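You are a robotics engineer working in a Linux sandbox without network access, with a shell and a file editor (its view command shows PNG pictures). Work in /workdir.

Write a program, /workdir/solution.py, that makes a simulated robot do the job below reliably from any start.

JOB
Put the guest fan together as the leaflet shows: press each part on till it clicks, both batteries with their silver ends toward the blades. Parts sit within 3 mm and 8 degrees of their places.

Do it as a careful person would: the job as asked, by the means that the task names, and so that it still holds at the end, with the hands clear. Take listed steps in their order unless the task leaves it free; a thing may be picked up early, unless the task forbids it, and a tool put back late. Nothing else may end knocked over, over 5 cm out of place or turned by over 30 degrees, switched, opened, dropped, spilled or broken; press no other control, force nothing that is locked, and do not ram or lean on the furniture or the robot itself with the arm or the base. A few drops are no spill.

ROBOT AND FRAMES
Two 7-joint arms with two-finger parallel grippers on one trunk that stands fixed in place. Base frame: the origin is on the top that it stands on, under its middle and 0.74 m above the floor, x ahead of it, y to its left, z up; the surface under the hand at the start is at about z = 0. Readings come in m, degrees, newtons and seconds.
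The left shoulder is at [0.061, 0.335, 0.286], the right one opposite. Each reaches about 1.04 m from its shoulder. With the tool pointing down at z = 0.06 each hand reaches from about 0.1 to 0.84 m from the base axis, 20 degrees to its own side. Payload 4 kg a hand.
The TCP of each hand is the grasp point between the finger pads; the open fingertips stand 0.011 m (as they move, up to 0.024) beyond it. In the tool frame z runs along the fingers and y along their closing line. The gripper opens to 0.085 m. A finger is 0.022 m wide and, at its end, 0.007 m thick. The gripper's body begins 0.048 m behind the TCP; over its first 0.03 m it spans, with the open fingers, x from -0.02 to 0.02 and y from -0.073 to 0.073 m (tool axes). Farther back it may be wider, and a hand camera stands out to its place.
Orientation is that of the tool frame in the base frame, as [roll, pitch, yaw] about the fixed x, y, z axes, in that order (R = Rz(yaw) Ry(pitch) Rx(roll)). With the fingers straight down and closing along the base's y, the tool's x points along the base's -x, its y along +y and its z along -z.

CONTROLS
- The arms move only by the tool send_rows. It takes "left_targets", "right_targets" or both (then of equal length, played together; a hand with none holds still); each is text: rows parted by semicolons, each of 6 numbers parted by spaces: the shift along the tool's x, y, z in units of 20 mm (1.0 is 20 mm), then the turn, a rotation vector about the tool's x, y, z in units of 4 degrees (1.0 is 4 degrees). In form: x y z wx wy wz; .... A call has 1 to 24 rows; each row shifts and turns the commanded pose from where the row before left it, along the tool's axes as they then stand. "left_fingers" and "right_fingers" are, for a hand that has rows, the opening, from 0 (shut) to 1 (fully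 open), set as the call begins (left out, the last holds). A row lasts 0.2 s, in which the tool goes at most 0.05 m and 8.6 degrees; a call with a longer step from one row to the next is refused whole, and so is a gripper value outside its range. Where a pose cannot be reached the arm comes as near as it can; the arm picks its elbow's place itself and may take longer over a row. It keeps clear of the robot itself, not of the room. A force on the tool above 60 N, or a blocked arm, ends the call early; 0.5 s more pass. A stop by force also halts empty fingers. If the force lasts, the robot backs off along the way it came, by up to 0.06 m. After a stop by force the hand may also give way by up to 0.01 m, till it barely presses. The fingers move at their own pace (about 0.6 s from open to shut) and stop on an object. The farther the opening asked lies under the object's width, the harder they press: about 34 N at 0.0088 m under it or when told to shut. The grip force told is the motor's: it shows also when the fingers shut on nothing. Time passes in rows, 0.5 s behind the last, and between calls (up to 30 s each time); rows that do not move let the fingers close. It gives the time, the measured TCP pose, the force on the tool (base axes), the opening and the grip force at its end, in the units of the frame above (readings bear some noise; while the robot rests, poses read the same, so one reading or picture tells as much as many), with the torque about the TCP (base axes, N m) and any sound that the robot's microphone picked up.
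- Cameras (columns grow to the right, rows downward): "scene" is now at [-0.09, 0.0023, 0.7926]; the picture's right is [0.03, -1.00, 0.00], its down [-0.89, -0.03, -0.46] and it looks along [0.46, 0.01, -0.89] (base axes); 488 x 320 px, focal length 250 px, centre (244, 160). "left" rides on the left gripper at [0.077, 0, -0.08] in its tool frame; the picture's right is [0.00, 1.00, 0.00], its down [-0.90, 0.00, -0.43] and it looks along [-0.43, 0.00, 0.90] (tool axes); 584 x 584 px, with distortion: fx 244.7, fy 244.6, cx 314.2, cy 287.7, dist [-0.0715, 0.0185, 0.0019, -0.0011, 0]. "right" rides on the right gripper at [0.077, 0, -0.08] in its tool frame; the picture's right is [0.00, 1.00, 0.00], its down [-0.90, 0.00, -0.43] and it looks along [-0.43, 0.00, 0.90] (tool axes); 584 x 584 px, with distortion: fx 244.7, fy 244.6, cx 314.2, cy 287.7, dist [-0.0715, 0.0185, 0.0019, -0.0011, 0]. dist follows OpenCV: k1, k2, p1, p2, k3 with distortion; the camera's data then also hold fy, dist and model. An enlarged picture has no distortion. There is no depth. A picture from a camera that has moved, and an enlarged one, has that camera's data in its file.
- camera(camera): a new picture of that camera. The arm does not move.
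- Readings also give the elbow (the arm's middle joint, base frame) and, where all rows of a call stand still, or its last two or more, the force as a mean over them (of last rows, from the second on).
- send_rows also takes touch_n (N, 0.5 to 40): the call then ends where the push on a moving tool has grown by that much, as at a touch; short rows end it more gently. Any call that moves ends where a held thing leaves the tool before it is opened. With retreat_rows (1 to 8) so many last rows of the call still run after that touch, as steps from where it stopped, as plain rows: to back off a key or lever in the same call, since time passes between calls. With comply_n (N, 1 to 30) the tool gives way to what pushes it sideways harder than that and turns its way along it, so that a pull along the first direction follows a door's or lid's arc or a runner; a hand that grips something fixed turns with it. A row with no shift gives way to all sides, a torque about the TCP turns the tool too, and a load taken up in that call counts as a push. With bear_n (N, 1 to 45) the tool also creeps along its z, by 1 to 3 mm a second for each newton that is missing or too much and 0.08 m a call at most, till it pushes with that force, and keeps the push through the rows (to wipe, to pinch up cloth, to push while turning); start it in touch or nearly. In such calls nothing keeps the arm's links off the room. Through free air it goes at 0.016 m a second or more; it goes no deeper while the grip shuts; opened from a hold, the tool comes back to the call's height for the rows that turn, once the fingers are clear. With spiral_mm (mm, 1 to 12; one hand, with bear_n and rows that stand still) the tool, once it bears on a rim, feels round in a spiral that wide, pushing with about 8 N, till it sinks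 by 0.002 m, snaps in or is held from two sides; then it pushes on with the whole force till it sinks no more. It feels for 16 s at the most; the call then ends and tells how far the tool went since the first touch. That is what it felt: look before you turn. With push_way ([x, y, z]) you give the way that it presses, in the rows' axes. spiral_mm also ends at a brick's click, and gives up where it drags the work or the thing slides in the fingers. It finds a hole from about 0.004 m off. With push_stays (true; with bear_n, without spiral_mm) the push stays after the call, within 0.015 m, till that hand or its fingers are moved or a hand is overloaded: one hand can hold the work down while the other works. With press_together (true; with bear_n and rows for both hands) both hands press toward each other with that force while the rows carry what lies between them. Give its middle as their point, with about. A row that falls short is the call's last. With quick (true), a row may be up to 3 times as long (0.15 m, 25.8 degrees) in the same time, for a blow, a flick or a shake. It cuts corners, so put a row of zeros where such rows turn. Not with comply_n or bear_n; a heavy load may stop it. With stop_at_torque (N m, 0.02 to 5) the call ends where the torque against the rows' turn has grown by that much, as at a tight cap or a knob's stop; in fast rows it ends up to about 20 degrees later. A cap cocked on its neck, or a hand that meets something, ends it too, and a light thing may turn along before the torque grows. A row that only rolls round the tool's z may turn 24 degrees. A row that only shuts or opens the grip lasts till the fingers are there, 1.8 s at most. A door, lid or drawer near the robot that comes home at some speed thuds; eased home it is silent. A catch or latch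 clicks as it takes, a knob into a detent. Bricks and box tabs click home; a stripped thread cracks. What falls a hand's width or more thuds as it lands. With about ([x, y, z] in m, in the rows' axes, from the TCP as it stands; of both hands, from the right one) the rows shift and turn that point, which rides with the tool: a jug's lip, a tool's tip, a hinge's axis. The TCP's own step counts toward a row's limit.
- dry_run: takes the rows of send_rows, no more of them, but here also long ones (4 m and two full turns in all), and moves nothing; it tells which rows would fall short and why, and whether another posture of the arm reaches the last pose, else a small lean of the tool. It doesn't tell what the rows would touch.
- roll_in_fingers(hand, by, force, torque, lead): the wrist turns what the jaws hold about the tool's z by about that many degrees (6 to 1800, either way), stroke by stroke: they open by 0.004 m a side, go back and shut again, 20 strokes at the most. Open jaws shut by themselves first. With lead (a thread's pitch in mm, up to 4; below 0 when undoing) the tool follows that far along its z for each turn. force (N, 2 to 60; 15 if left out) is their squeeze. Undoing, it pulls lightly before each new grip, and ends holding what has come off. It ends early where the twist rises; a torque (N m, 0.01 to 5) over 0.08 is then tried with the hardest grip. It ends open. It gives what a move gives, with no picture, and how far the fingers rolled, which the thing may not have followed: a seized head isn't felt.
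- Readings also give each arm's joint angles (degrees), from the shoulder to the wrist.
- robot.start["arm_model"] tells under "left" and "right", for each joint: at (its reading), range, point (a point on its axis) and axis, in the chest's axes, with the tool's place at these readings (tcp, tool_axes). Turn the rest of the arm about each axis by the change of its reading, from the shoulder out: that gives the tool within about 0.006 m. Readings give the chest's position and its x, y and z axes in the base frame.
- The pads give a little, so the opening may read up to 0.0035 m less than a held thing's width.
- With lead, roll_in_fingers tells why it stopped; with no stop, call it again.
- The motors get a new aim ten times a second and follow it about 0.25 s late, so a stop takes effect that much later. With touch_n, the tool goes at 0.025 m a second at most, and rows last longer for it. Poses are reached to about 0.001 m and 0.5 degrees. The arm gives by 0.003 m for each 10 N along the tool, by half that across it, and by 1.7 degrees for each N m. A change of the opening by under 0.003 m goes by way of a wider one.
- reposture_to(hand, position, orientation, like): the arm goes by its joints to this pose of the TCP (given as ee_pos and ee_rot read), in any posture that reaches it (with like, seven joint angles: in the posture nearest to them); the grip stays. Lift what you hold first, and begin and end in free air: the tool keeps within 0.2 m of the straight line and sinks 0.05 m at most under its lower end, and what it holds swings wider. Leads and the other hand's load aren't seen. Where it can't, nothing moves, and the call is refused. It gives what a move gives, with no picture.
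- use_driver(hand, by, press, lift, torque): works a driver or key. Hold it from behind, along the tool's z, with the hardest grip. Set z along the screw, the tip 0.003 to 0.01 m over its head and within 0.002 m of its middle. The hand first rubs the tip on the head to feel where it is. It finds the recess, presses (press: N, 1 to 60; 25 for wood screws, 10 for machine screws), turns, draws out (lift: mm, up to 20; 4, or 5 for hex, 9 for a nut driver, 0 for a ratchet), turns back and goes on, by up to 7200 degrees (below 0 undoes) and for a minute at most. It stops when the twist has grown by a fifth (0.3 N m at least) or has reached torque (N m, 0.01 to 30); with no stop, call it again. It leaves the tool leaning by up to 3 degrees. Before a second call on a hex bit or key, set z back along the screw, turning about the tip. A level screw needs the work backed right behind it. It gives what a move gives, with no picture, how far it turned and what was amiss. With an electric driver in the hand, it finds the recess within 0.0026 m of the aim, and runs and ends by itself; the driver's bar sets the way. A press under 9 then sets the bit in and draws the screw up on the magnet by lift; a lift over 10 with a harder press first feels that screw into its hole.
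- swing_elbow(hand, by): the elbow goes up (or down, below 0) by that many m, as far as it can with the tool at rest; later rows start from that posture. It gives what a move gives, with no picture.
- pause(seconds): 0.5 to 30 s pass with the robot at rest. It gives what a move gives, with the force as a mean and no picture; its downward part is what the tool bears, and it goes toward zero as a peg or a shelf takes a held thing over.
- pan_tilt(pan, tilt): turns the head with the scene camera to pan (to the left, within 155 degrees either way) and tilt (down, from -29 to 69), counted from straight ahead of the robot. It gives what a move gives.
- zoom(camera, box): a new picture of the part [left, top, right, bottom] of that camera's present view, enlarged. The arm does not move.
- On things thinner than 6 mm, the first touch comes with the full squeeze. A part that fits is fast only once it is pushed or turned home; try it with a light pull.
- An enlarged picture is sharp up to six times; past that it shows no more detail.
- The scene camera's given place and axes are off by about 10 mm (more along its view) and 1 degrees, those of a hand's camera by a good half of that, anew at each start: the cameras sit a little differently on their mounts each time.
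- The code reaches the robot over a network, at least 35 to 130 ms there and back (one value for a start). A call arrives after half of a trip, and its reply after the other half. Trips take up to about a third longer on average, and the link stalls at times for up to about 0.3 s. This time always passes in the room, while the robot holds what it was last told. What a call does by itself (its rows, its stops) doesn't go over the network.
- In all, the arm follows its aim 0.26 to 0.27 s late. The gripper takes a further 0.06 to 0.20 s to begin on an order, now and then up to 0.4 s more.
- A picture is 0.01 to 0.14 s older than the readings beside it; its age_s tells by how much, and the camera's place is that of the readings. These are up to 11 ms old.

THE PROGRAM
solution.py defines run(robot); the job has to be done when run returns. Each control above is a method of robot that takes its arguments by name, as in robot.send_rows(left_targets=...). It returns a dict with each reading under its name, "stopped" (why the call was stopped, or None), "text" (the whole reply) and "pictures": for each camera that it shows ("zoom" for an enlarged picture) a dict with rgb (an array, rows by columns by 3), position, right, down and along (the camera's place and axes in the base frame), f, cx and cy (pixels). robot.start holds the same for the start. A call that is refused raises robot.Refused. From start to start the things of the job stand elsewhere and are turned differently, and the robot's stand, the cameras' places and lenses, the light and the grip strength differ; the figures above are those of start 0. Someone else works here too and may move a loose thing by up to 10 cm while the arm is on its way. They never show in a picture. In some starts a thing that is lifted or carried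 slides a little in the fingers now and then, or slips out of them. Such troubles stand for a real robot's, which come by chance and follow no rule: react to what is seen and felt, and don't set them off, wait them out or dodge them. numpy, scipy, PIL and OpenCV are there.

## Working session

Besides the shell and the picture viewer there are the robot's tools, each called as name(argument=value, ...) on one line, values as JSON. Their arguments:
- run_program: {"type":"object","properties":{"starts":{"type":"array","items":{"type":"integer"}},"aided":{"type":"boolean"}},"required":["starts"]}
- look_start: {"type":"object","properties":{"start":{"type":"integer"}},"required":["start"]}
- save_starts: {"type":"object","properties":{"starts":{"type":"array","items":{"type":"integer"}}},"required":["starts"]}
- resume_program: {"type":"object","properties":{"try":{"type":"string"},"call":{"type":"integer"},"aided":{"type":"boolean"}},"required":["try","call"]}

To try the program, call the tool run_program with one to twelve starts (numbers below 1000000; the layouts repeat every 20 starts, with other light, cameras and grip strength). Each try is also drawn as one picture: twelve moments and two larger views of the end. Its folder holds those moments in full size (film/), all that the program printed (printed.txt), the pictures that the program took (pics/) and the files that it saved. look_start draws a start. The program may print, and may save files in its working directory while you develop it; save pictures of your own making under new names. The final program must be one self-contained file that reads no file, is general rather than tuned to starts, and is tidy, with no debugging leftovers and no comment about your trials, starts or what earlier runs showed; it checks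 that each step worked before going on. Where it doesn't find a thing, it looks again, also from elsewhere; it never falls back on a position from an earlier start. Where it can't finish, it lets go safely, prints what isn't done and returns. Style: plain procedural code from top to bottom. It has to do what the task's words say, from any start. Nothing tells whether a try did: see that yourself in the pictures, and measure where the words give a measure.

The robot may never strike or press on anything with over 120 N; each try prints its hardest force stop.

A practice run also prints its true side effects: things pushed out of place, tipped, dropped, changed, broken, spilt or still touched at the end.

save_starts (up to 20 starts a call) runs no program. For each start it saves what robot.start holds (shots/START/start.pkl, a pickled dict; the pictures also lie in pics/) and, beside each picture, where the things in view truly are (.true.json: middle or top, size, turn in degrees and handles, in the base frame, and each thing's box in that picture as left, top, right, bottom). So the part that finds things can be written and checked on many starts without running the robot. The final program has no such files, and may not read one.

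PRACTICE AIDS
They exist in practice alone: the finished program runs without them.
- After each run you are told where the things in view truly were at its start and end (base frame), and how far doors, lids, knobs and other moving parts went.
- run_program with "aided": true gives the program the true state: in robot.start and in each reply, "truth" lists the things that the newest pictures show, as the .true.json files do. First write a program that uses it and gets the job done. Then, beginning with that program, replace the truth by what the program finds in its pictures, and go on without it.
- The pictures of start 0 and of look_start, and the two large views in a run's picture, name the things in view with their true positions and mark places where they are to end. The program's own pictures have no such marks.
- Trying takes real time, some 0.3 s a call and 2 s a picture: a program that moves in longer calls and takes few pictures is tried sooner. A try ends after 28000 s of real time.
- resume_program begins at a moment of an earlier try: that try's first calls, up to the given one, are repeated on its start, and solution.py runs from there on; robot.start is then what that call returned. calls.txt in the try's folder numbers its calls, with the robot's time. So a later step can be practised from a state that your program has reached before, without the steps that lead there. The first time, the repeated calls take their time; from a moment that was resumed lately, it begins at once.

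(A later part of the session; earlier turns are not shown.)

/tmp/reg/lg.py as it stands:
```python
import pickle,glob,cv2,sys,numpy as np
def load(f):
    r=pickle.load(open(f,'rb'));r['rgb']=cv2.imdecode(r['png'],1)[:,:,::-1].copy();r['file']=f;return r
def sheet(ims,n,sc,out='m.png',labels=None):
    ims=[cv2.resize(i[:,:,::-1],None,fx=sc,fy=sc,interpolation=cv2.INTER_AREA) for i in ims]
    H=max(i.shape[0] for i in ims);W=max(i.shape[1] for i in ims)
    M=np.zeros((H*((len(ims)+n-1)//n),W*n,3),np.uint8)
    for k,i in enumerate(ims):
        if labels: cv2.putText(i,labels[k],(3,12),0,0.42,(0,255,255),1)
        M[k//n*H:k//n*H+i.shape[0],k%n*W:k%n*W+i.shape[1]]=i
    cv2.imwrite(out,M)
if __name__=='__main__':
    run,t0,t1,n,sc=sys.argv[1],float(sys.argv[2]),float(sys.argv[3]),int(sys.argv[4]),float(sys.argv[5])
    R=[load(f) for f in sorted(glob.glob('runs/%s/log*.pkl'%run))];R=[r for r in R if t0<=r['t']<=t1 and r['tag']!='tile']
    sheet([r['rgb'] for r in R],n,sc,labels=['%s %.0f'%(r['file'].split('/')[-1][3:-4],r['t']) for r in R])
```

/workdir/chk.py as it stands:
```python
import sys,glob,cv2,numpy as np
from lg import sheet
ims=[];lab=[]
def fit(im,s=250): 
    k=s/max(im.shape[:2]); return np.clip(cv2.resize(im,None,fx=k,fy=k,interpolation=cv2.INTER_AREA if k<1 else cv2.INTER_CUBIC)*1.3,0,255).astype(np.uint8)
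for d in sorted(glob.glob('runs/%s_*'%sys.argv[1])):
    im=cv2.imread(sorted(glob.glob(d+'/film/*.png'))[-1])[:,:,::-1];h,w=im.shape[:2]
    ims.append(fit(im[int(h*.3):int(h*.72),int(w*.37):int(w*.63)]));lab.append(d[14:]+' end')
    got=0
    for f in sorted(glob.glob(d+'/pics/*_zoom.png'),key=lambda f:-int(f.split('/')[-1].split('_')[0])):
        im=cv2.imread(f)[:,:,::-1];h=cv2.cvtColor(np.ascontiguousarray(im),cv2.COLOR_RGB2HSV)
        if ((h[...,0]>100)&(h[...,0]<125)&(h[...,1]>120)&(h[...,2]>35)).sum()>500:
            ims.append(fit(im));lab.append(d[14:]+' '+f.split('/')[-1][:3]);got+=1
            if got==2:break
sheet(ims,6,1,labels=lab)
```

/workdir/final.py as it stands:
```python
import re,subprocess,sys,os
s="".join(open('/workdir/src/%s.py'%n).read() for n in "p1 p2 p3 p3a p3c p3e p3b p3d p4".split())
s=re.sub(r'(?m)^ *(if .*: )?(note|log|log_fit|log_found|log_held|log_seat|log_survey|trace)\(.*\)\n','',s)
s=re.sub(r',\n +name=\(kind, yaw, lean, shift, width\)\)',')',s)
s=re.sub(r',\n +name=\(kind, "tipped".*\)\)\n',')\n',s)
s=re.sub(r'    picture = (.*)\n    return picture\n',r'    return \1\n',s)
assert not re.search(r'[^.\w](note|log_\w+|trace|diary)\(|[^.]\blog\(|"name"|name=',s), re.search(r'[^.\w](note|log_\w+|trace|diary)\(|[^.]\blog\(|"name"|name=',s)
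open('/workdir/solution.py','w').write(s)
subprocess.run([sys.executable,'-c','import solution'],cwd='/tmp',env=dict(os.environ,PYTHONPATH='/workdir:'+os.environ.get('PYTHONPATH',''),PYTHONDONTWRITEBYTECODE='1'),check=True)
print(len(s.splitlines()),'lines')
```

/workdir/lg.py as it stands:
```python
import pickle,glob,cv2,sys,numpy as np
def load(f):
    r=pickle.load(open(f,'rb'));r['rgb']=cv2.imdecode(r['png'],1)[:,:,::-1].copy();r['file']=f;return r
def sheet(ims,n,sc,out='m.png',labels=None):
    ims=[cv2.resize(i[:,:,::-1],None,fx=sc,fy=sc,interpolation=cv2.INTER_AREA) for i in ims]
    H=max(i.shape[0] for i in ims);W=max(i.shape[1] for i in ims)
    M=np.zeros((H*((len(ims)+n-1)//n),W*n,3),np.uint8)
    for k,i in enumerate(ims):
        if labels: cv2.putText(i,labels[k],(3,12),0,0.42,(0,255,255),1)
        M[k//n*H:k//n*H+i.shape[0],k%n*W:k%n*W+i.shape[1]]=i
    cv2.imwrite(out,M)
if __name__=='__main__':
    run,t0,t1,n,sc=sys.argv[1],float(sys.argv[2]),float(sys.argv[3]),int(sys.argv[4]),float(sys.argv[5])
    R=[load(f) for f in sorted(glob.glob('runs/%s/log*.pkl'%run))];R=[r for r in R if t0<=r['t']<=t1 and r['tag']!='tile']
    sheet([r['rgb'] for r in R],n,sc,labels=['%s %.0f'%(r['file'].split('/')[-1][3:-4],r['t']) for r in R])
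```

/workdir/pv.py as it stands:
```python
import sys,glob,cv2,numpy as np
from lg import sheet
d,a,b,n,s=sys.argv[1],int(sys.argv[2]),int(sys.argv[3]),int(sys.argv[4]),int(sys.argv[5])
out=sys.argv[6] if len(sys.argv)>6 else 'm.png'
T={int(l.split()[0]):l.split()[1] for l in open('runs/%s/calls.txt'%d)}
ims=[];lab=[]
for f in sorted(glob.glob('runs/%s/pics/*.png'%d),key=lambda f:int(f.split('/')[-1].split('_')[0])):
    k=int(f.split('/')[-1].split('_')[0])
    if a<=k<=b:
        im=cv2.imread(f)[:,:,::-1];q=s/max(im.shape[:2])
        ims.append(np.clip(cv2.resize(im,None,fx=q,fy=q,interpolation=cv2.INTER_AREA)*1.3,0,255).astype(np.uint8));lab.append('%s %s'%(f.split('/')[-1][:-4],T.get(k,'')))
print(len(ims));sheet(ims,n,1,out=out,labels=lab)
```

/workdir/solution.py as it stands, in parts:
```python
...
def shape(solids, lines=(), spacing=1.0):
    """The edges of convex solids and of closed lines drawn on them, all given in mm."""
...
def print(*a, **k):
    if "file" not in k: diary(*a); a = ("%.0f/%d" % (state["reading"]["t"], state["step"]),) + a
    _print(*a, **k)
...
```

```bash
cd /workdir; cut -c1-230 runs/079_start311/diary.txt; python pv.py 079_start311 30 2000 8 200 m.png
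```

```text
578 7 found body [(0.7, [415, 71]), (0.36, [486, 70]), (0.27, [316, 104])]
578 7 found switch cap [(0.64, [343, 47])]
595 7 fit body [0.78] [406.8  74.1   0. ] yaw178.0 tilt0.0 T[ 0.3 -0.3  0. ] yaw-0 tilt0
595 7 survey [407.  74.   0.] [('tray', [373, 398, 0]), ('tray', [348, -191, 0]), ('switch cap', [335, 49, 0])]
595 7 plan switch cap 6.1 left (0, -15, 0.006, 0.014) 60 stopover
614 7 fit switch cap [0.42] [335.2  46.6   0. ] yaw0.6 tilt0.0 T[ 1.8  5.4 -3. ] yaw0 tilt135
614 7 Trying again: the switch cap is not where it was
624 7 found body [(0.7, [415, 71]), (0.7, [415, 71]), (0.37, [486, 70]), (0.27, [316, 104])]
624 7 found switch cap [(np.float64(0.52), [343, 47])]
644 7 fit body [0.79] [406.7  74.3   0. ] yaw178.0 tilt0.0 T[ 0.3 -0.2 -0. ] yaw-0 tilt0
644 7 survey [407.  74.   0.] [('tray', [373, 398, 0]), ('tray', [347, -191, 0]), ('switch cap', [335, 49, 0])]
656 7 fit fallen switch cap [0.66] [335.7  47.   12.5] yaw-109.0 tilt135.7 
656 7 plan switch cap 31.1 right ('tipped', array([-0.5 ,  0.  ,  0.87]), array([0., 1., 0.]), -0.007, 0.002) 180 stopover
674 7 fit switch cap [0.82] [335.6  47.2  12.5] yaw-109.0 tilt135.7 T[  1.4   4.8 -15.5] yaw110 tilt135
680 7 held switch cap 0.75 [1.1 0.7 0.2 0.8] T[ 2.3 -0.2 16. ] yaw108 tilt135 w13.4
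683 7 swing right [ 0.3628 -0.3922  0.5743] 0.18
707 7 swing right [ 0.146  -0.0361  0.5771] -0.17
715 7 fit fallen switch cap [0.78] [427.8 -27.2  -0.2] yaw27.7 tilt0.7 
724 7 fit switch cap [0.91] [427.8 -27.2  -0. ] yaw27.7 tilt0.0 T[0.2 1.2 0. ] yaw7 tilt0
726 7 fit switch cap [0.89 0.52] [427.8 -27.2  -0. ] yaw27.7 tilt0.0 T[0.2 1.2 0. ] yaw7 tilt0
730 7 held switch cap 0.72 [-0.3  0.7 -0.   0.1] T[-1.   0.8  0.5] yaw8 tilt1 w13.8
737 7 fit body [0.76] [406.8  74.3   0. ] yaw178.1 tilt0.0 T[ 0.3 -0.1 -0. ] yaw-0 tilt0
737 7 held switch cap 0.75 [-0.5  0.8  0.1 -0.4] T[-0.9 -0.1  0.3] yaw7 tilt0 w13.8
737 7 skim 46 [105.  73.  64.]
745 7 seat 0.73 [0.7 0.2] yaw0.1 T[ 0.3 -0.1 -0. ] yaw-0 tilt0 T[-0.3 -0.2 -0. ] yaw-0 tilt0
745 7 held switch cap 0.63 [-0.4  0.5 -0.   0.3] T[-0.8 -0.3  0.4] yaw7 tilt1 w13.8
753 7 orange 11 11
753 7 poke right [ 0.54  0.   -0.84]
760 7 fit body [0.77] [406.1  74.3   0. ] yaw178.1 tilt0.0 T[-0.3 -0.1 -0. ] yaw-0 tilt0
768 7 seat 0.70 [0.1 0.4] yaw0.3 T[-0.3 -0.1 -0. ] yaw-0 tilt0 T[-0.4 -0.2 -0. ] yaw-0 tilt0
783 7 heard: snap send_rows [0, 8]
784 7 pressed True right 1.1:0,1,2 1.0:-0,0,4 0.9:0,-0,6 0.9:-1,1,7 0.6:-0,-0,8 -0.1:1,0,8* 0.1:1,0,4*
796 8 The fan is put together.
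49
```

View /workdir/m.png

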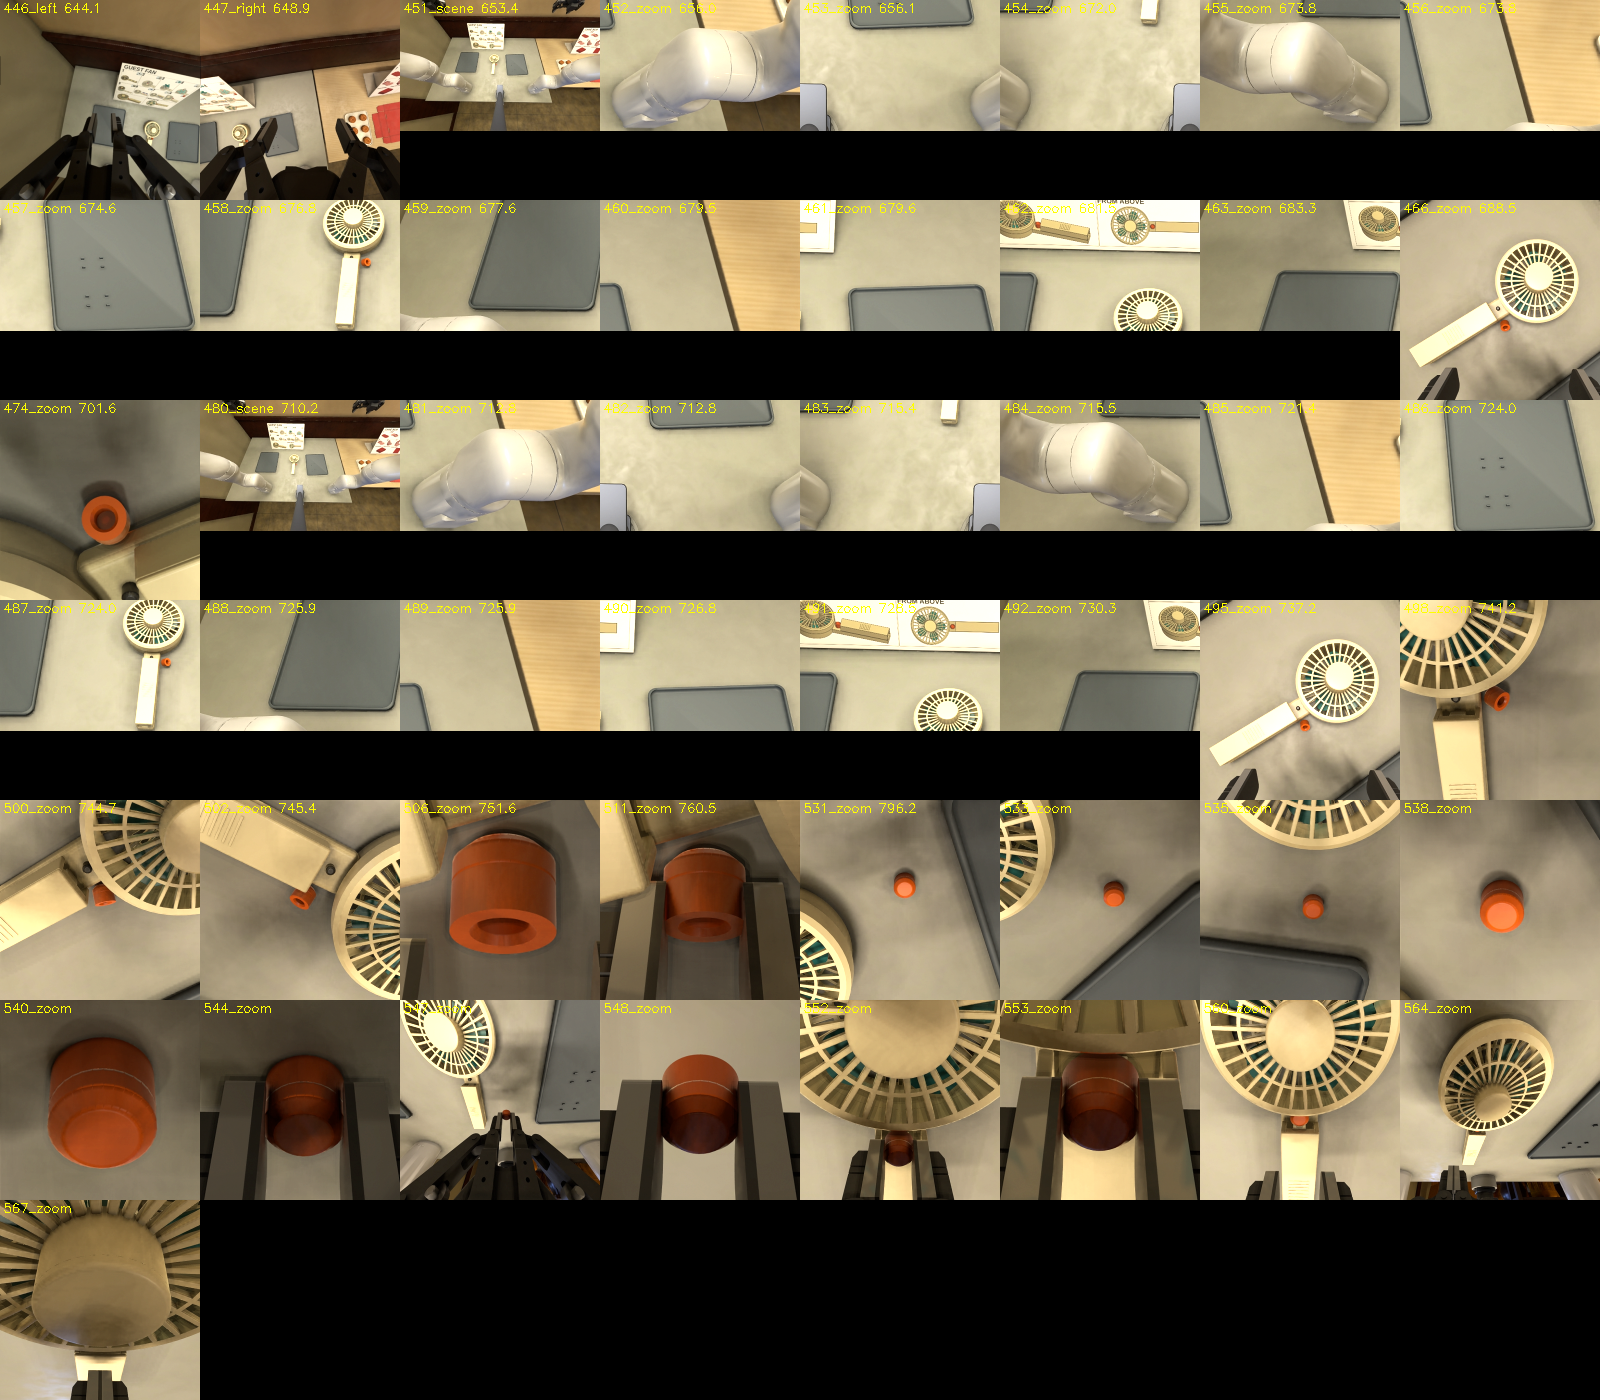

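```bash
cd /workdir && python final.py && cp solution.py final_v7.py && diff final_v6.py final_v7.py; python chk.py 077; cp m.png m077.png
```

```text
2068 lines
1612c1612,1615
<     """The most upright pose in which a part held thus can be let go, relative to a place on the table."""
---
>     """The most upright pose in which a part held thus can be let go, relative to a place on the table.
> 
>     A part that stood on its head has to be turned right onto its side, or it rolls back.
>     """
1622c1625,1627
<             choices.append((tilt_of(part) / 10 + 600 * (lowest_of(kind, part) + lift), (np.array([0, 0, part[0][2] + lift]), part[1])))
---
>             rolls_back = np.interp(tilt_of(part), [92, 110], [0, 9])
>             cost = tilt_of(part) / 10 + rolls_back + 600 * (lowest_of(kind, part) + lift)
>             choices.append((cost, (np.array([0, 0, part[0][2] + lift]), part[1])))
```

run_program(starts=[301,302,303,304,305,306,307,308,309,310])

```text
start 301: the program ran to its end; ended at 611 s after 406 calls; force stops 0; side effects: none; picture: runs/080_start301/film.png
truly, at the start (base frame, m): fan body middle [0.326, 0.059, 0.013], turned -2.0 degrees; fan motor middle [0.209, -0.11, 0.015], turned -151.0 degrees; five-blade rotor middle [0.284, 0.239, 0.016], turned 116.0 degrees; rotor cap middle [0.254, -0.045, 0.006], turned 21.0 degrees; fan guard middle [0.396, 0.313, 0.021], turned -75.0 degrees; blue battery middle [0.314, -0.156, 0.007], turned -122.0 degrees; blue battery middle [0.341, -0.332, 0.012], turned -8.0 degrees; battery cover middle [0.427, -0.345, 0.014], turned 109.0 degrees; switch cap middle [0.198, -0.211, 0.006], turned 142.0 degrees; guest fan leaflet middle [0.645, -0.131, 0.133], turned -87.0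 degrees; fan head tray middle [0.336, 0.286, 0.006], turned -75.0 degrees; fan handle tray middle [0.371, -0.325, 0.006], turned -90.0 degrees
truly, at the end (base frame, m): fan body middle [0.337, 0.058, 0.013], turned -2.0 degrees; fan motor middle [0.265, 0.06, 0.019], turned -169.0 degrees; five-blade rotor middle [0.263, 0.063, 0.032], turned 116.0 degrees; rotor cap middle [0.265, 0.06, 0.044], turned 33.0 degrees; fan guard middle [0.265, 0.06, 0.037], turned -123.0 degrees; blue battery middle [0.371, 0.057, 0.02], turned -2.0 degrees; battery cover middle [0.399, 0.056, 0.021], turned 178.0 degrees; switch cap middle [0.329, 0.058, 0.018], turned 166.0 degrees
The fan is put together.

start 302: the program ran to its end; ended at 743 s after 504 calls; force stops 0; side effects: none; picture: runs/080_start302/film.png
truly, at the start (base frame, m): fan body middle [0.246, -0.062, 0.013], turned -18.0 degrees; fan motor middle [0.196, 0.06, 0.015], turned 146.0 degrees; five-blade rotor middle [0.218, 0.323, 0.016], turned -105.0 degrees; rotor cap middle [0.455, 0.269, 0.006], turned 112.0 degrees; fan guard middle [0.342, 0.296, 0.021], turned -90.0 degrees; blue battery middle [0.217, -0.292, 0.012], turned -152.0 degrees; blue battery middle [0.213, -0.336, 0.012], turned 7.0 degrees; battery cover middle [0.368, -0.227, 0.014], turned 39.0 degrees; switch cap middle [0.307, -0.301, 0.011], turned 65.0 degrees; guest fan leaflet middle [0.602, -0.03, 0.133], turned -93.0 degrees; fan head tray middle [0.277, 0.286, 0.006], turned -90.0 degrees; fan handle tray middle [0.312, -0.286, 0.006], turned -89.0 degrees
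truly, at the end (base frame, m): fan body middle [0.25, -0.063, 0.013], turned -16.0 degrees; fan motor middle [0.18, -0.042, 0.019], turned 146.0 degrees; five-blade rotor middle [0.181, -0.045, 0.032], turned -79.0 degrees; rotor cap middle [0.18, -0.042, 0.044], turned -83.0 degrees; fan guard middle [0.18, -0.042, 0.037], turned -166.0 degrees; battery cover middle [0.31, -0.08, 0.021], turned -16.0 degrees; switch cap middle [0.242, -0.06, 0.018], turned 173.0 degrees
Trying again: the rotor cap is no longer where it was
Trying again: the battery has slid in the fingers
The fan is put together.

start 303: the program ran to its end; ended at 573 s after 391 calls; force stops 0; side effects: none; picture: runs/080_start303/film.png
truly, at the start (base frame, m): fan body middle [0.401, -0.129, 0.013], turned -114.0 degrees; fan motor middle [0.17, 0.012, 0.015], turned 4.0 degrees; five-blade rotor middle [0.266, 0.195, 0.016], turned 100.0 degrees; rotor cap middle [0.275, -0.031, 0.006], turned 95.0 degrees; fan guard middle [0.397, 0.252, 0.021], turned -160.0 degrees; blue battery middle [0.315, -0.509, 0.012], turned -19.0 degrees; blue battery middle [0.151, -0.186, 0.007], turned 11.0 degrees; battery cover middle [0.199, -0.336, 0.009], turned -92.0 degrees; switch cap middle [0.271, -0.198, 0.006], turned -141.0 degrees; fan head tray middle [0.347, 0.195, 0.006], turned -80.0 degrees; guest fan leaflet middle [0.654, -0.138, 0.133], turned -90.0 degrees; fan handle tray middle [0.371, -0.425, 0.006], turned -90.0 degrees
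truly, at the end (base frame, m): fan body middle [0.401, -0.133, 0.013], turned -116.0 degrees; fan motor middle [0.433, -0.068, 0.019], turned 54.0 degrees; five-blade rotor middle [0.43, -0.067, 0.032], turned 153.0 degrees; rotor cap middle [0.433, -0.068, 0.044], turned 160.0 degrees; fan guard middle [0.433, -0.068, 0.037], turned -94.0 degrees; battery cover middle [0.375, -0.189, 0.021], turned -115.0 degrees; switch cap middle [0.405, -0.126, 0.018], turned -145.0 degrees
The fan is put together.

start 304: the program ran to its end; ended at 1047 s after 700 calls; force stops 0; side effects: none; picture: runs/080_start304/film.png
truly, at the start (base frame, m): fan body middle [0.44, -0.006, 0.013], turned -102.0 degrees; fan motor middle [0.261, 0.164, 0.02], turned -45.0 degrees; five-blade rotor middle [0.295, 0.308, 0.016], turned -84.0 degrees; rotor cap middle [0.184, -0.016, 0.006], turned -57.0 degrees; fan guard middle [0.451, 0.232, 0.021], turned -103.0 degrees; blue battery middle [0.196, -0.076, 0.007], turned -95.0 degrees; blue battery middle [0.351, -0.374, 0.012], turned 33.0 degrees; battery cover middle [0.323, -0.268, 0.014], turned 178.0 degrees; switch cap middle [0.334, -0.22, 0.011], turned -51.0 degrees; fan head tray middle [0.366, 0.278, 0.006], turned -84.0 degrees; guest fan leaflet middle [0.653, -0.045, 0.133], turned -89.0 degrees; fan handle tray middle [0.346, -0.328, 0.006], turned -87.0 degrees
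truly, at the end (base frame, m): fan body middle [0.438, -0.01, 0.013], turned -102.0 degrees; fan motor middle [0.454, 0.061, 0.019], turned -145.0 degrees; five-blade rotor middle [0.457, 0.062, 0.032], turned 17.0 degrees; rotor cap middle [0.454, 0.061, 0.044], turned -24.0 degrees; fan guard middle [0.454, 0.061, 0.037], turned -131.0 degrees; blue battery middle [0.431, -0.043, 0.02], turned -101.0 degrees; battery cover middle [0.425, -0.071, 0.021], turned -103.0 degrees; switch cap middle [0.44, -0.002, 0.018], turned -60.0 degrees
Trying again: stopped in row 1 (right hand): the held thing left the tool; the commanded pose is now the measured one
Trying again: the motor has slid in the fingers
Trying again: stopped in row 1 (left hand): the held thing left the tool; the commanded pose is now the measured one
Trying again: stopped in row 1 (right hand): the held thing left the tool; the commanded pose is now the measured one
The fan is put together.

start 305: the program ran to its end; ended at 551 s after 393 calls; force stops 0; side effects: none; picture: runs/080_start305/film.png
truly, at the start (base frame, m): fan body middle [0.196, 0.05, 0.013], turned -90.0 degrees; fan motor middle [0.2, 0.393, 0.02], turned 119.0 degrees; five-blade rotor middle [0.38, 0.182, 0.011], turned -151.0 degrees; rotor cap middle [0.147, 0.352, 0.006], turned -138.0 degrees; fan guard middle [0.303, 0.395, 0.021], turned -163.0 degrees; blue battery middle [0.416, 0.018, 0.007], turned 47.0 degrees; blue battery middle [0.348, -0.138, 0.012], turned 50.0 degrees; battery cover middle [0.419, -0.215, 0.014], turned 76.0 degrees; switch cap middle [0.294, -0.3, 0.011], turned -71.0 degrees; guest fan leaflet middle [0.597, 0.061, 0.133], turned -93.0 degrees; fan head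 tray middle [0.321, 0.345, 0.006], turned -90.0 degrees; fan handle tray middle [0.312, -0.226, 0.006], turned -91.0 degrees
truly, at the end (base frame, m): fan body middle [0.196, 0.052, 0.013], turned -89.0 degrees; fan motor middle [0.195, 0.124, 0.019], turned 150.0 degrees; five-blade rotor middle [0.197, 0.122, 0.032], turned -48.0 degrees; rotor cap middle [0.195, 0.124, 0.044], turned -31.0 degrees; fan guard middle [0.195, 0.124, 0.037], turned 126.0 degrees; blue battery middle [0.197, 0.018, 0.02], turned -89.0 degrees; blue battery middle [0.198, -0.039, 0.02], turned -89.0 degrees; battery cover middle [0.197, -0.01, 0.021], turned 91.0 degrees
The fan is put together.

start 306: the program ran to its end; ended at 630 s after 421 calls; force stops 0; side effects: none; picture: runs/080_start306/film.png
truly, at the start (base frame, m): fan body middle [0.377, -0.026, 0.013], turned 89.0 degrees; fan motor middle [0.185, -0.027, 0.015], turned 124.0 degrees; five-blade rotor middle [0.274, 0.251, 0.016], turned 145.0 degrees; rotor cap middle [0.513, 0.005, 0.006], turned -174.0 degrees; fan guard middle [0.422, 0.287, 0.021], turned -89.0 degrees; blue battery middle [0.486, -0.081, 0.007], turned -46.0 degrees; blue battery middle [0.297, -0.073, 0.007], turned -90.0 degrees; battery cover middle [0.455, -0.289, 0.014], turned -85.0 degrees; switch cap middle [0.202, -0.24, 0.006], turned -44.0 degrees; fan head tray middle [0.357, 0.275, 0.006], turned -89.0 degrees; guest fan leaflet middle [0.648, -0.096, 0.133], turned -90.0 degrees; fan handle tray middle [0.376, -0.333, 0.006], turned -91.0 degrees
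truly, at the end (base frame, m): fan body middle [0.376, -0.029, 0.013], turned 89.0 degrees; five-blade rotor middle [0.374, -0.098, 0.032], turned 99.0 degrees; rotor cap middle [0.375, -0.101, 0.044], turned -116.0 degrees; fan guard middle [0.375, -0.101, 0.037], turned -105.0 degrees; blue battery middle [0.377, 0.005, 0.02], turned 89.0 degrees; blue battery middle [0.377, 0.062, 0.02], turned 89.0 degrees; battery cover middle [0.377, 0.033, 0.021], turned -91.0 degrees
The fan is put together.

start 307: the program ran to its end; ended at 700 s after 480 calls; force stops 0; side effects: none; picture: runs/080_start307/film.png
truly, at the start (base frame, m): fan body middle [0.304, -0.048, 0.013], turned -91.0 degrees; fan motor middle [0.112, -0.003, 0.015], turned 71.0 degrees; five-blade rotor middle [0.204, 0.325, 0.016], turned -90.0 degrees; rotor cap middle [0.232, 0.126, 0.006], turned -21.0 degrees; fan guard middle [0.346, 0.236, 0.021], turned -144.0 degrees; blue battery middle [0.403, -0.094, 0.007], turned -47.0 degrees; blue battery middle [0.29, -0.254, 0.012], turned 85.0 degrees; battery cover middle [0.375, -0.377, 0.014], turned -31.0 degrees; switch cap middle [0.148, -0.142, 0.006], turned -173.0 degrees; guest fan leaflet middle [0.542, 0.056, 0.133], turned -91.0 degrees; fan handle tray middle [0.32, -0.322, 0.006], turned -94.0 degrees; fan head tray middle [0.272, 0.289, 0.006], turned -90.0 degrees
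truly, at the end (base frame, m): fan body middle [0.306, -0.045, 0.013], turned -90.0 degrees; fan motor middle [0.306, 0.028, 0.019], turned 162.0 degrees; five-blade rotor middle [0.308, 0.03, 0.032], turned 36.0 degrees; rotor cap middle [0.306, 0.028, 0.044], turned 61.0 degrees; fan guard middle [0.306, 0.028, 0.037], turned -53.0 degrees; blue battery middle [0.306, -0.078, 0.02], turned -90.0 degrees; blue battery middle [0.306, -0.135, 0.02], turned -91.0 degrees; battery cover middle [0.306, -0.107, 0.021], turned 90.0 degrees; switch cap middle [0.306, -0.036, 0.018], turned -168.0 degrees
Trying again: the battery has slid in the fingers
The fan is put together.

start 308: the program ran to its end; ended at 570 s after 394 calls; force stops 0; side effects: none; picture: runs/080_start308/film.png
truly, at the start (base frame, m): fan body middle [0.347, -0.019, 0.013], turned -84.0 degrees; fan motor middle [0.45, -0.015, 0.015], turned -168.0 degrees; five-blade rotor middle [0.244, 0.331, 0.016], turned -23.0 degrees; rotor cap middle [0.165, -0.136, 0.006], turned -135.0 degrees; fan guard middle [0.378, 0.287, 0.021], turned -179.0 degrees; blue battery middle [0.329, -0.252, 0.012], turned 179.0 degrees; blue battery middle [0.24, -0.12, 0.007], turned -122.0 degrees; battery cover middle [0.456, -0.339, 0.014], turned 105.0 degrees; switch cap middle [0.407, -0.345, 0.011], turned 125.0 degrees; fan head tray middle [0.33, 0.289, 0.006], turned -95.0 degrees; guest fan leaflet middle [0.644, 0.022, 0.133], turned -85.0 degrees; fan handle tray middle [0.34, -0.331, 0.006], turned -77.0 degrees
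truly, at the end (base frame, m): fan body middle [0.346, -0.02, 0.013], turned -84.0 degrees; fan motor middle [0.339, 0.052, 0.019], turned -42.0 degrees; five-blade rotor middle [0.341, 0.054, 0.032], turned 25.0 degrees; fan guard middle [0.339, 0.052, 0.037], turned 142.0 degrees; blue battery middle [0.35, -0.053, 0.02], turned -84.0 degrees; battery cover middle [0.352, -0.081, 0.021], turned -84.0 degrees
The fan is put together.

start 309: the program ran to its end; ended at 648 s after 442 calls; force stops 0; side effects: none; picture: runs/080_start309/film.png
truly, at the start (base frame, m): fan body middle [0.388, 0.141, 0.013], turned -87.0 degrees; fan motor middle [0.246, 0.193, 0.015], turned 83.0 degrees; five-blade rotor middle [0.279, 0.433, 0.016], turned -25.0 degrees; rotor cap middle [0.298, 0.259, 0.006], turned 172.0 degrees; fan guard middle [0.413, 0.417, 0.021], turned -92.0 degrees; blue battery middle [0.253, 0.077, 0.007], turned 144.0 degrees; blue battery middle [0.28, -0.301, 0.012], turned 161.0 degrees; battery cover middle [0.232, -0.17, 0.014], turned -91.0 degrees; switch cap middle [0.362, -0.146, 0.011], turned 111.0 degrees; fan head tray middle [0.348, 0.409, 0.006], turned -92.0 degrees; fan handle tray middle [0.34, -0.186, 0.006], turned -75.0 degrees; guest fan leaflet middle [0.634, 0.129, 0.133], turned -88.0 degrees
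truly, at the end (base frame, m): fan body middle [0.388, 0.136, 0.013], turned -87.0 degrees; fan motor middle [0.384, 0.208, 0.019], turned 163.0 degrees; five-blade rotor middle [0.383, 0.205, 0.032], turned -98.0 degrees; rotor cap middle [0.384, 0.208, 0.044], turned -152.0 degrees; fan guard middle [0.384, 0.208, 0.037], turned -132.0 degrees; blue battery middle [0.39, 0.103, 0.02], turned -87.0 degrees; battery cover middle [0.391, 0.074, 0.021], turned -86.0 degrees
The fan is put together.

start 310: the program ran to its end; ended at 714 s after 496 calls; force stops 0; side effects: none; picture: runs/080_start310/film.png
truly, at the start (base frame, m): fan body middle [0.293, 0.057, 0.013], turned -165.0 degrees; fan motor middle [0.476, 0.21, 0.015], turned -89.0 degrees; five-blade rotor middle [0.291, 0.393, 0.016], turned 117.0 degrees; rotor cap middle [0.328, 0.228, 0.006], turned -154.0 degrees; fan guard middle [0.424, 0.405, 0.021], turned -86.0 degrees; blue battery middle [0.247, -0.078, 0.007], turned -6.0 degrees; blue battery middle [0.47, -0.141, 0.012], turned -1.0 degrees; battery cover middle [0.424, -0.257, 0.014], turned 1.0 degrees; switch cap middle [0.387, -0.331, 0.011], turned 157.0 degrees; fan head tray middle [0.36, 0.39, 0.006], turned -86.0 degrees; fan handle tray middle [0.371, -0.225, 0.006], turned -90.0 degrees; guest fan leaflet middle [0.668, 0.07, 0.133], turned -89.0 degrees
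truly, at the end (base frame, m): fan body middle [0.3, 0.062, 0.013], turned -165.0 degrees; fan motor middle [0.37, 0.081, 0.019], turned -74.0 degrees; five-blade rotor middle [0.368, 0.082, 0.032], turned 148.0 degrees; rotor cap middle [0.37, 0.081, 0.044], turned -48.0 degrees; fan guard middle [0.37, 0.081, 0.037], turned -25.0 degrees; battery cover middle [0.24, 0.046, 0.021], turned 15.0 degrees; switch cap middle [0.308, 0.064, 0.018], turned -105.0 degrees
The fan is put together.
```

```bash
cd /workdir && python chk.py 080 && cp m.png m080.png && python - <<'E'
import glob,cv2,numpy as np
from lg import sheet
ims=[];lab=[]
for f in sorted(glob.glob('runs/080_start304/pics/*.png'),key=lambda f:int(f.split('/')[-1].split('_')[0])):
    k=int(f.split('/')[-1].split('_')[0]); im=cv2.imread(f)[:,:,::-1]
    if k>75 and ('scene' in f or abs(im.shape[0]-im.shape[1])<5):
        q=128/max(im.shape[:2]); ims.append(np.clip(cv2.resize(im,None,fx=q,fy=q,interpolation=cv2.INTER_AREA)*1.3,0,255).astype(np.uint8)); lab.append(str(k))
print(len(ims)); sheet(ims,12,1,out='m304.png',labels=lab)
E
cmp solution.py final_v7.py && echo same
```

```text
110
same
```

View /workdir/m080.png

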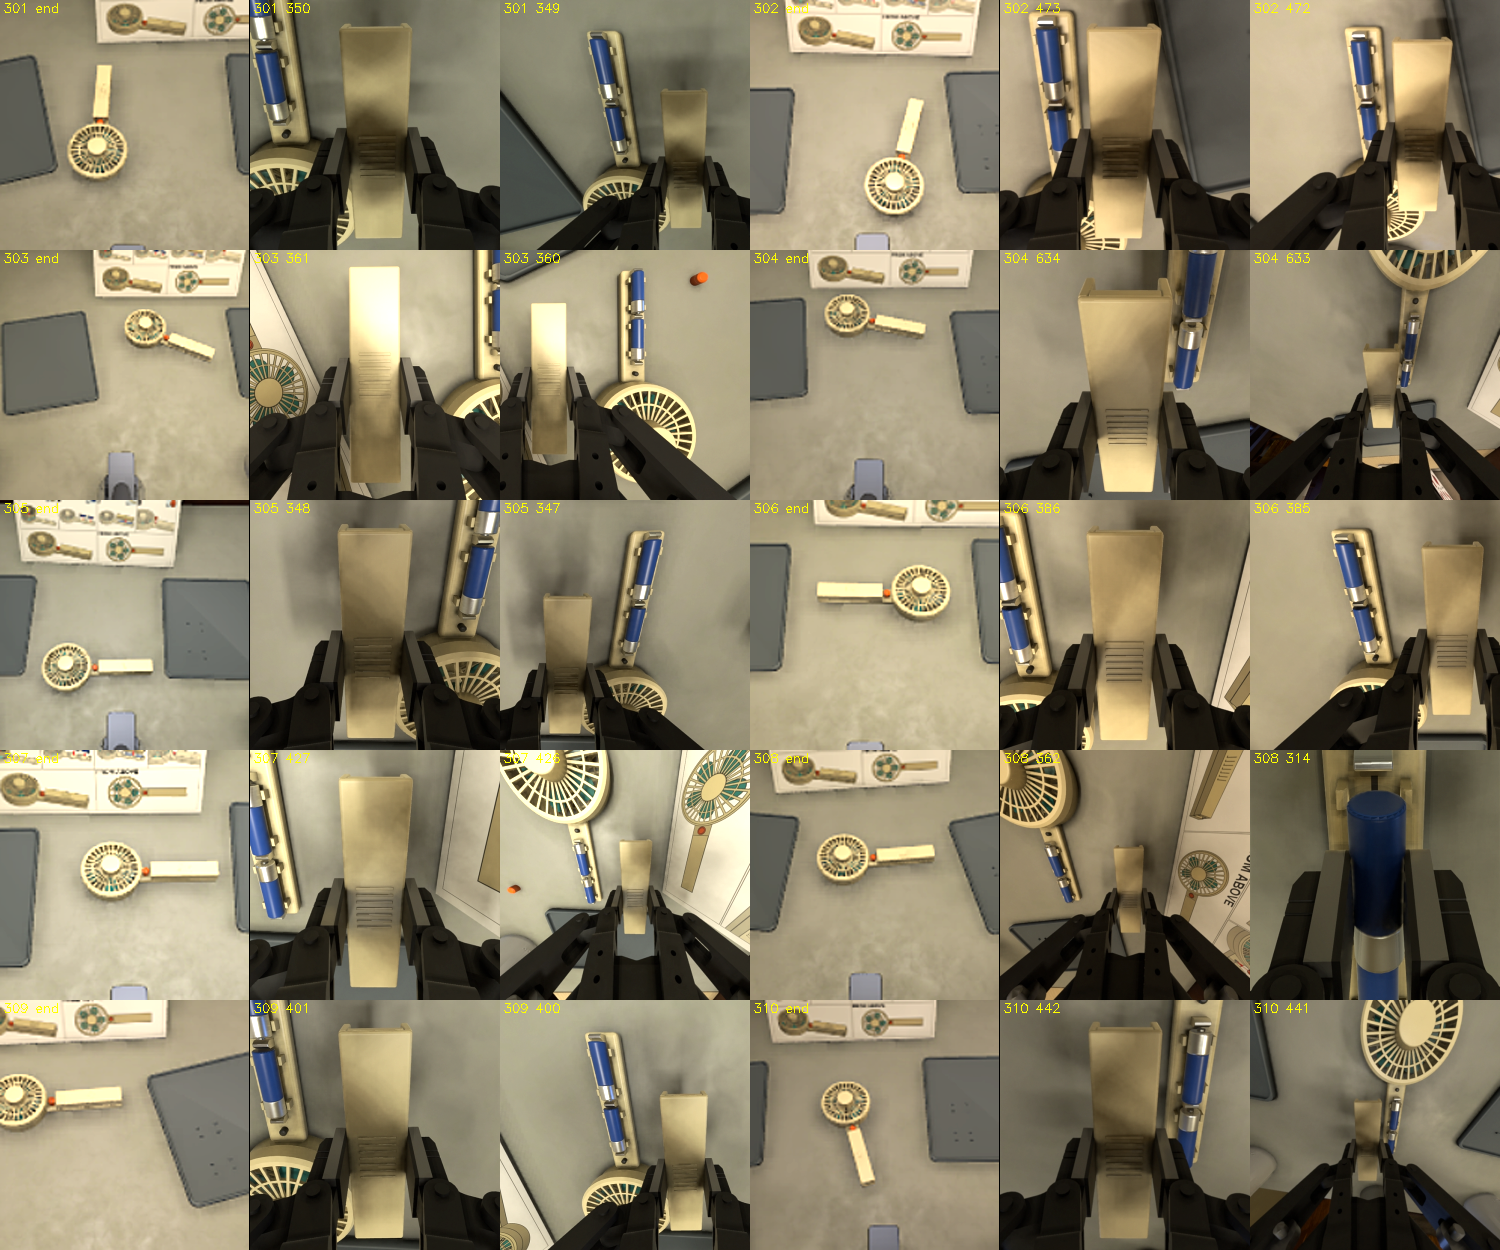

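View /workdir/m304.png

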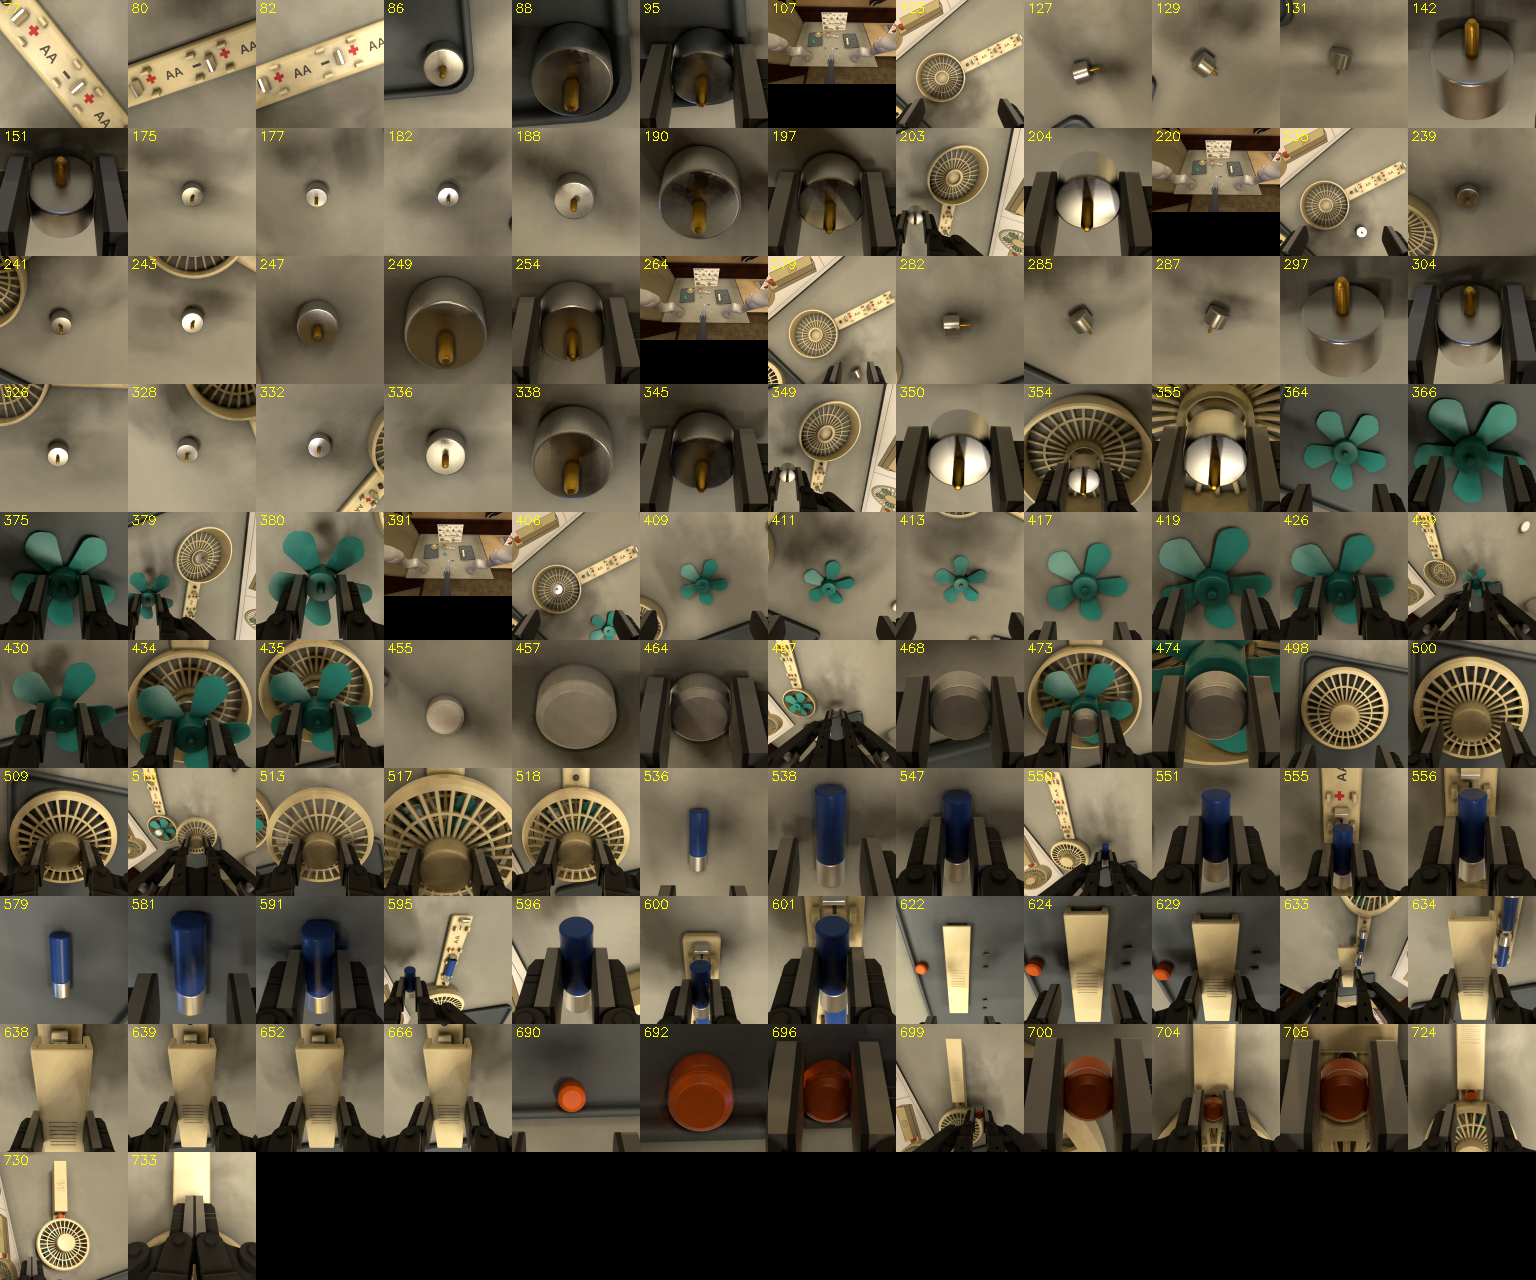

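View /workdir/m077.png

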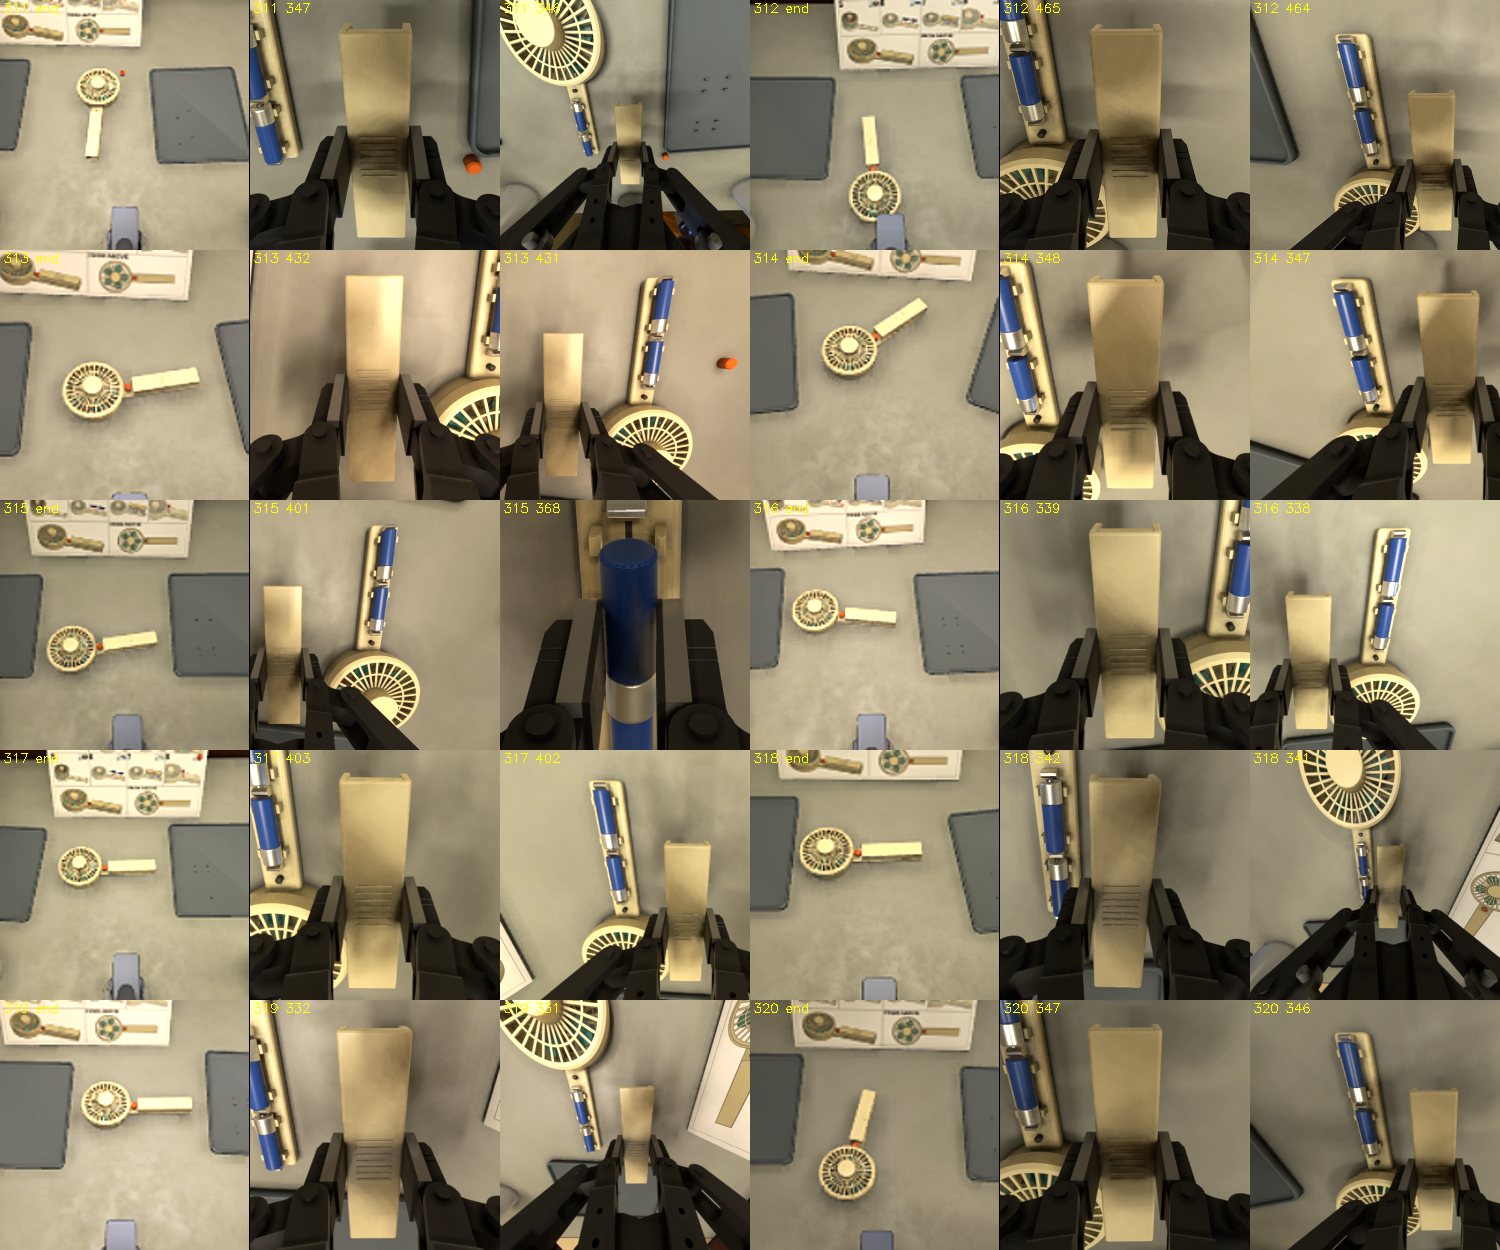

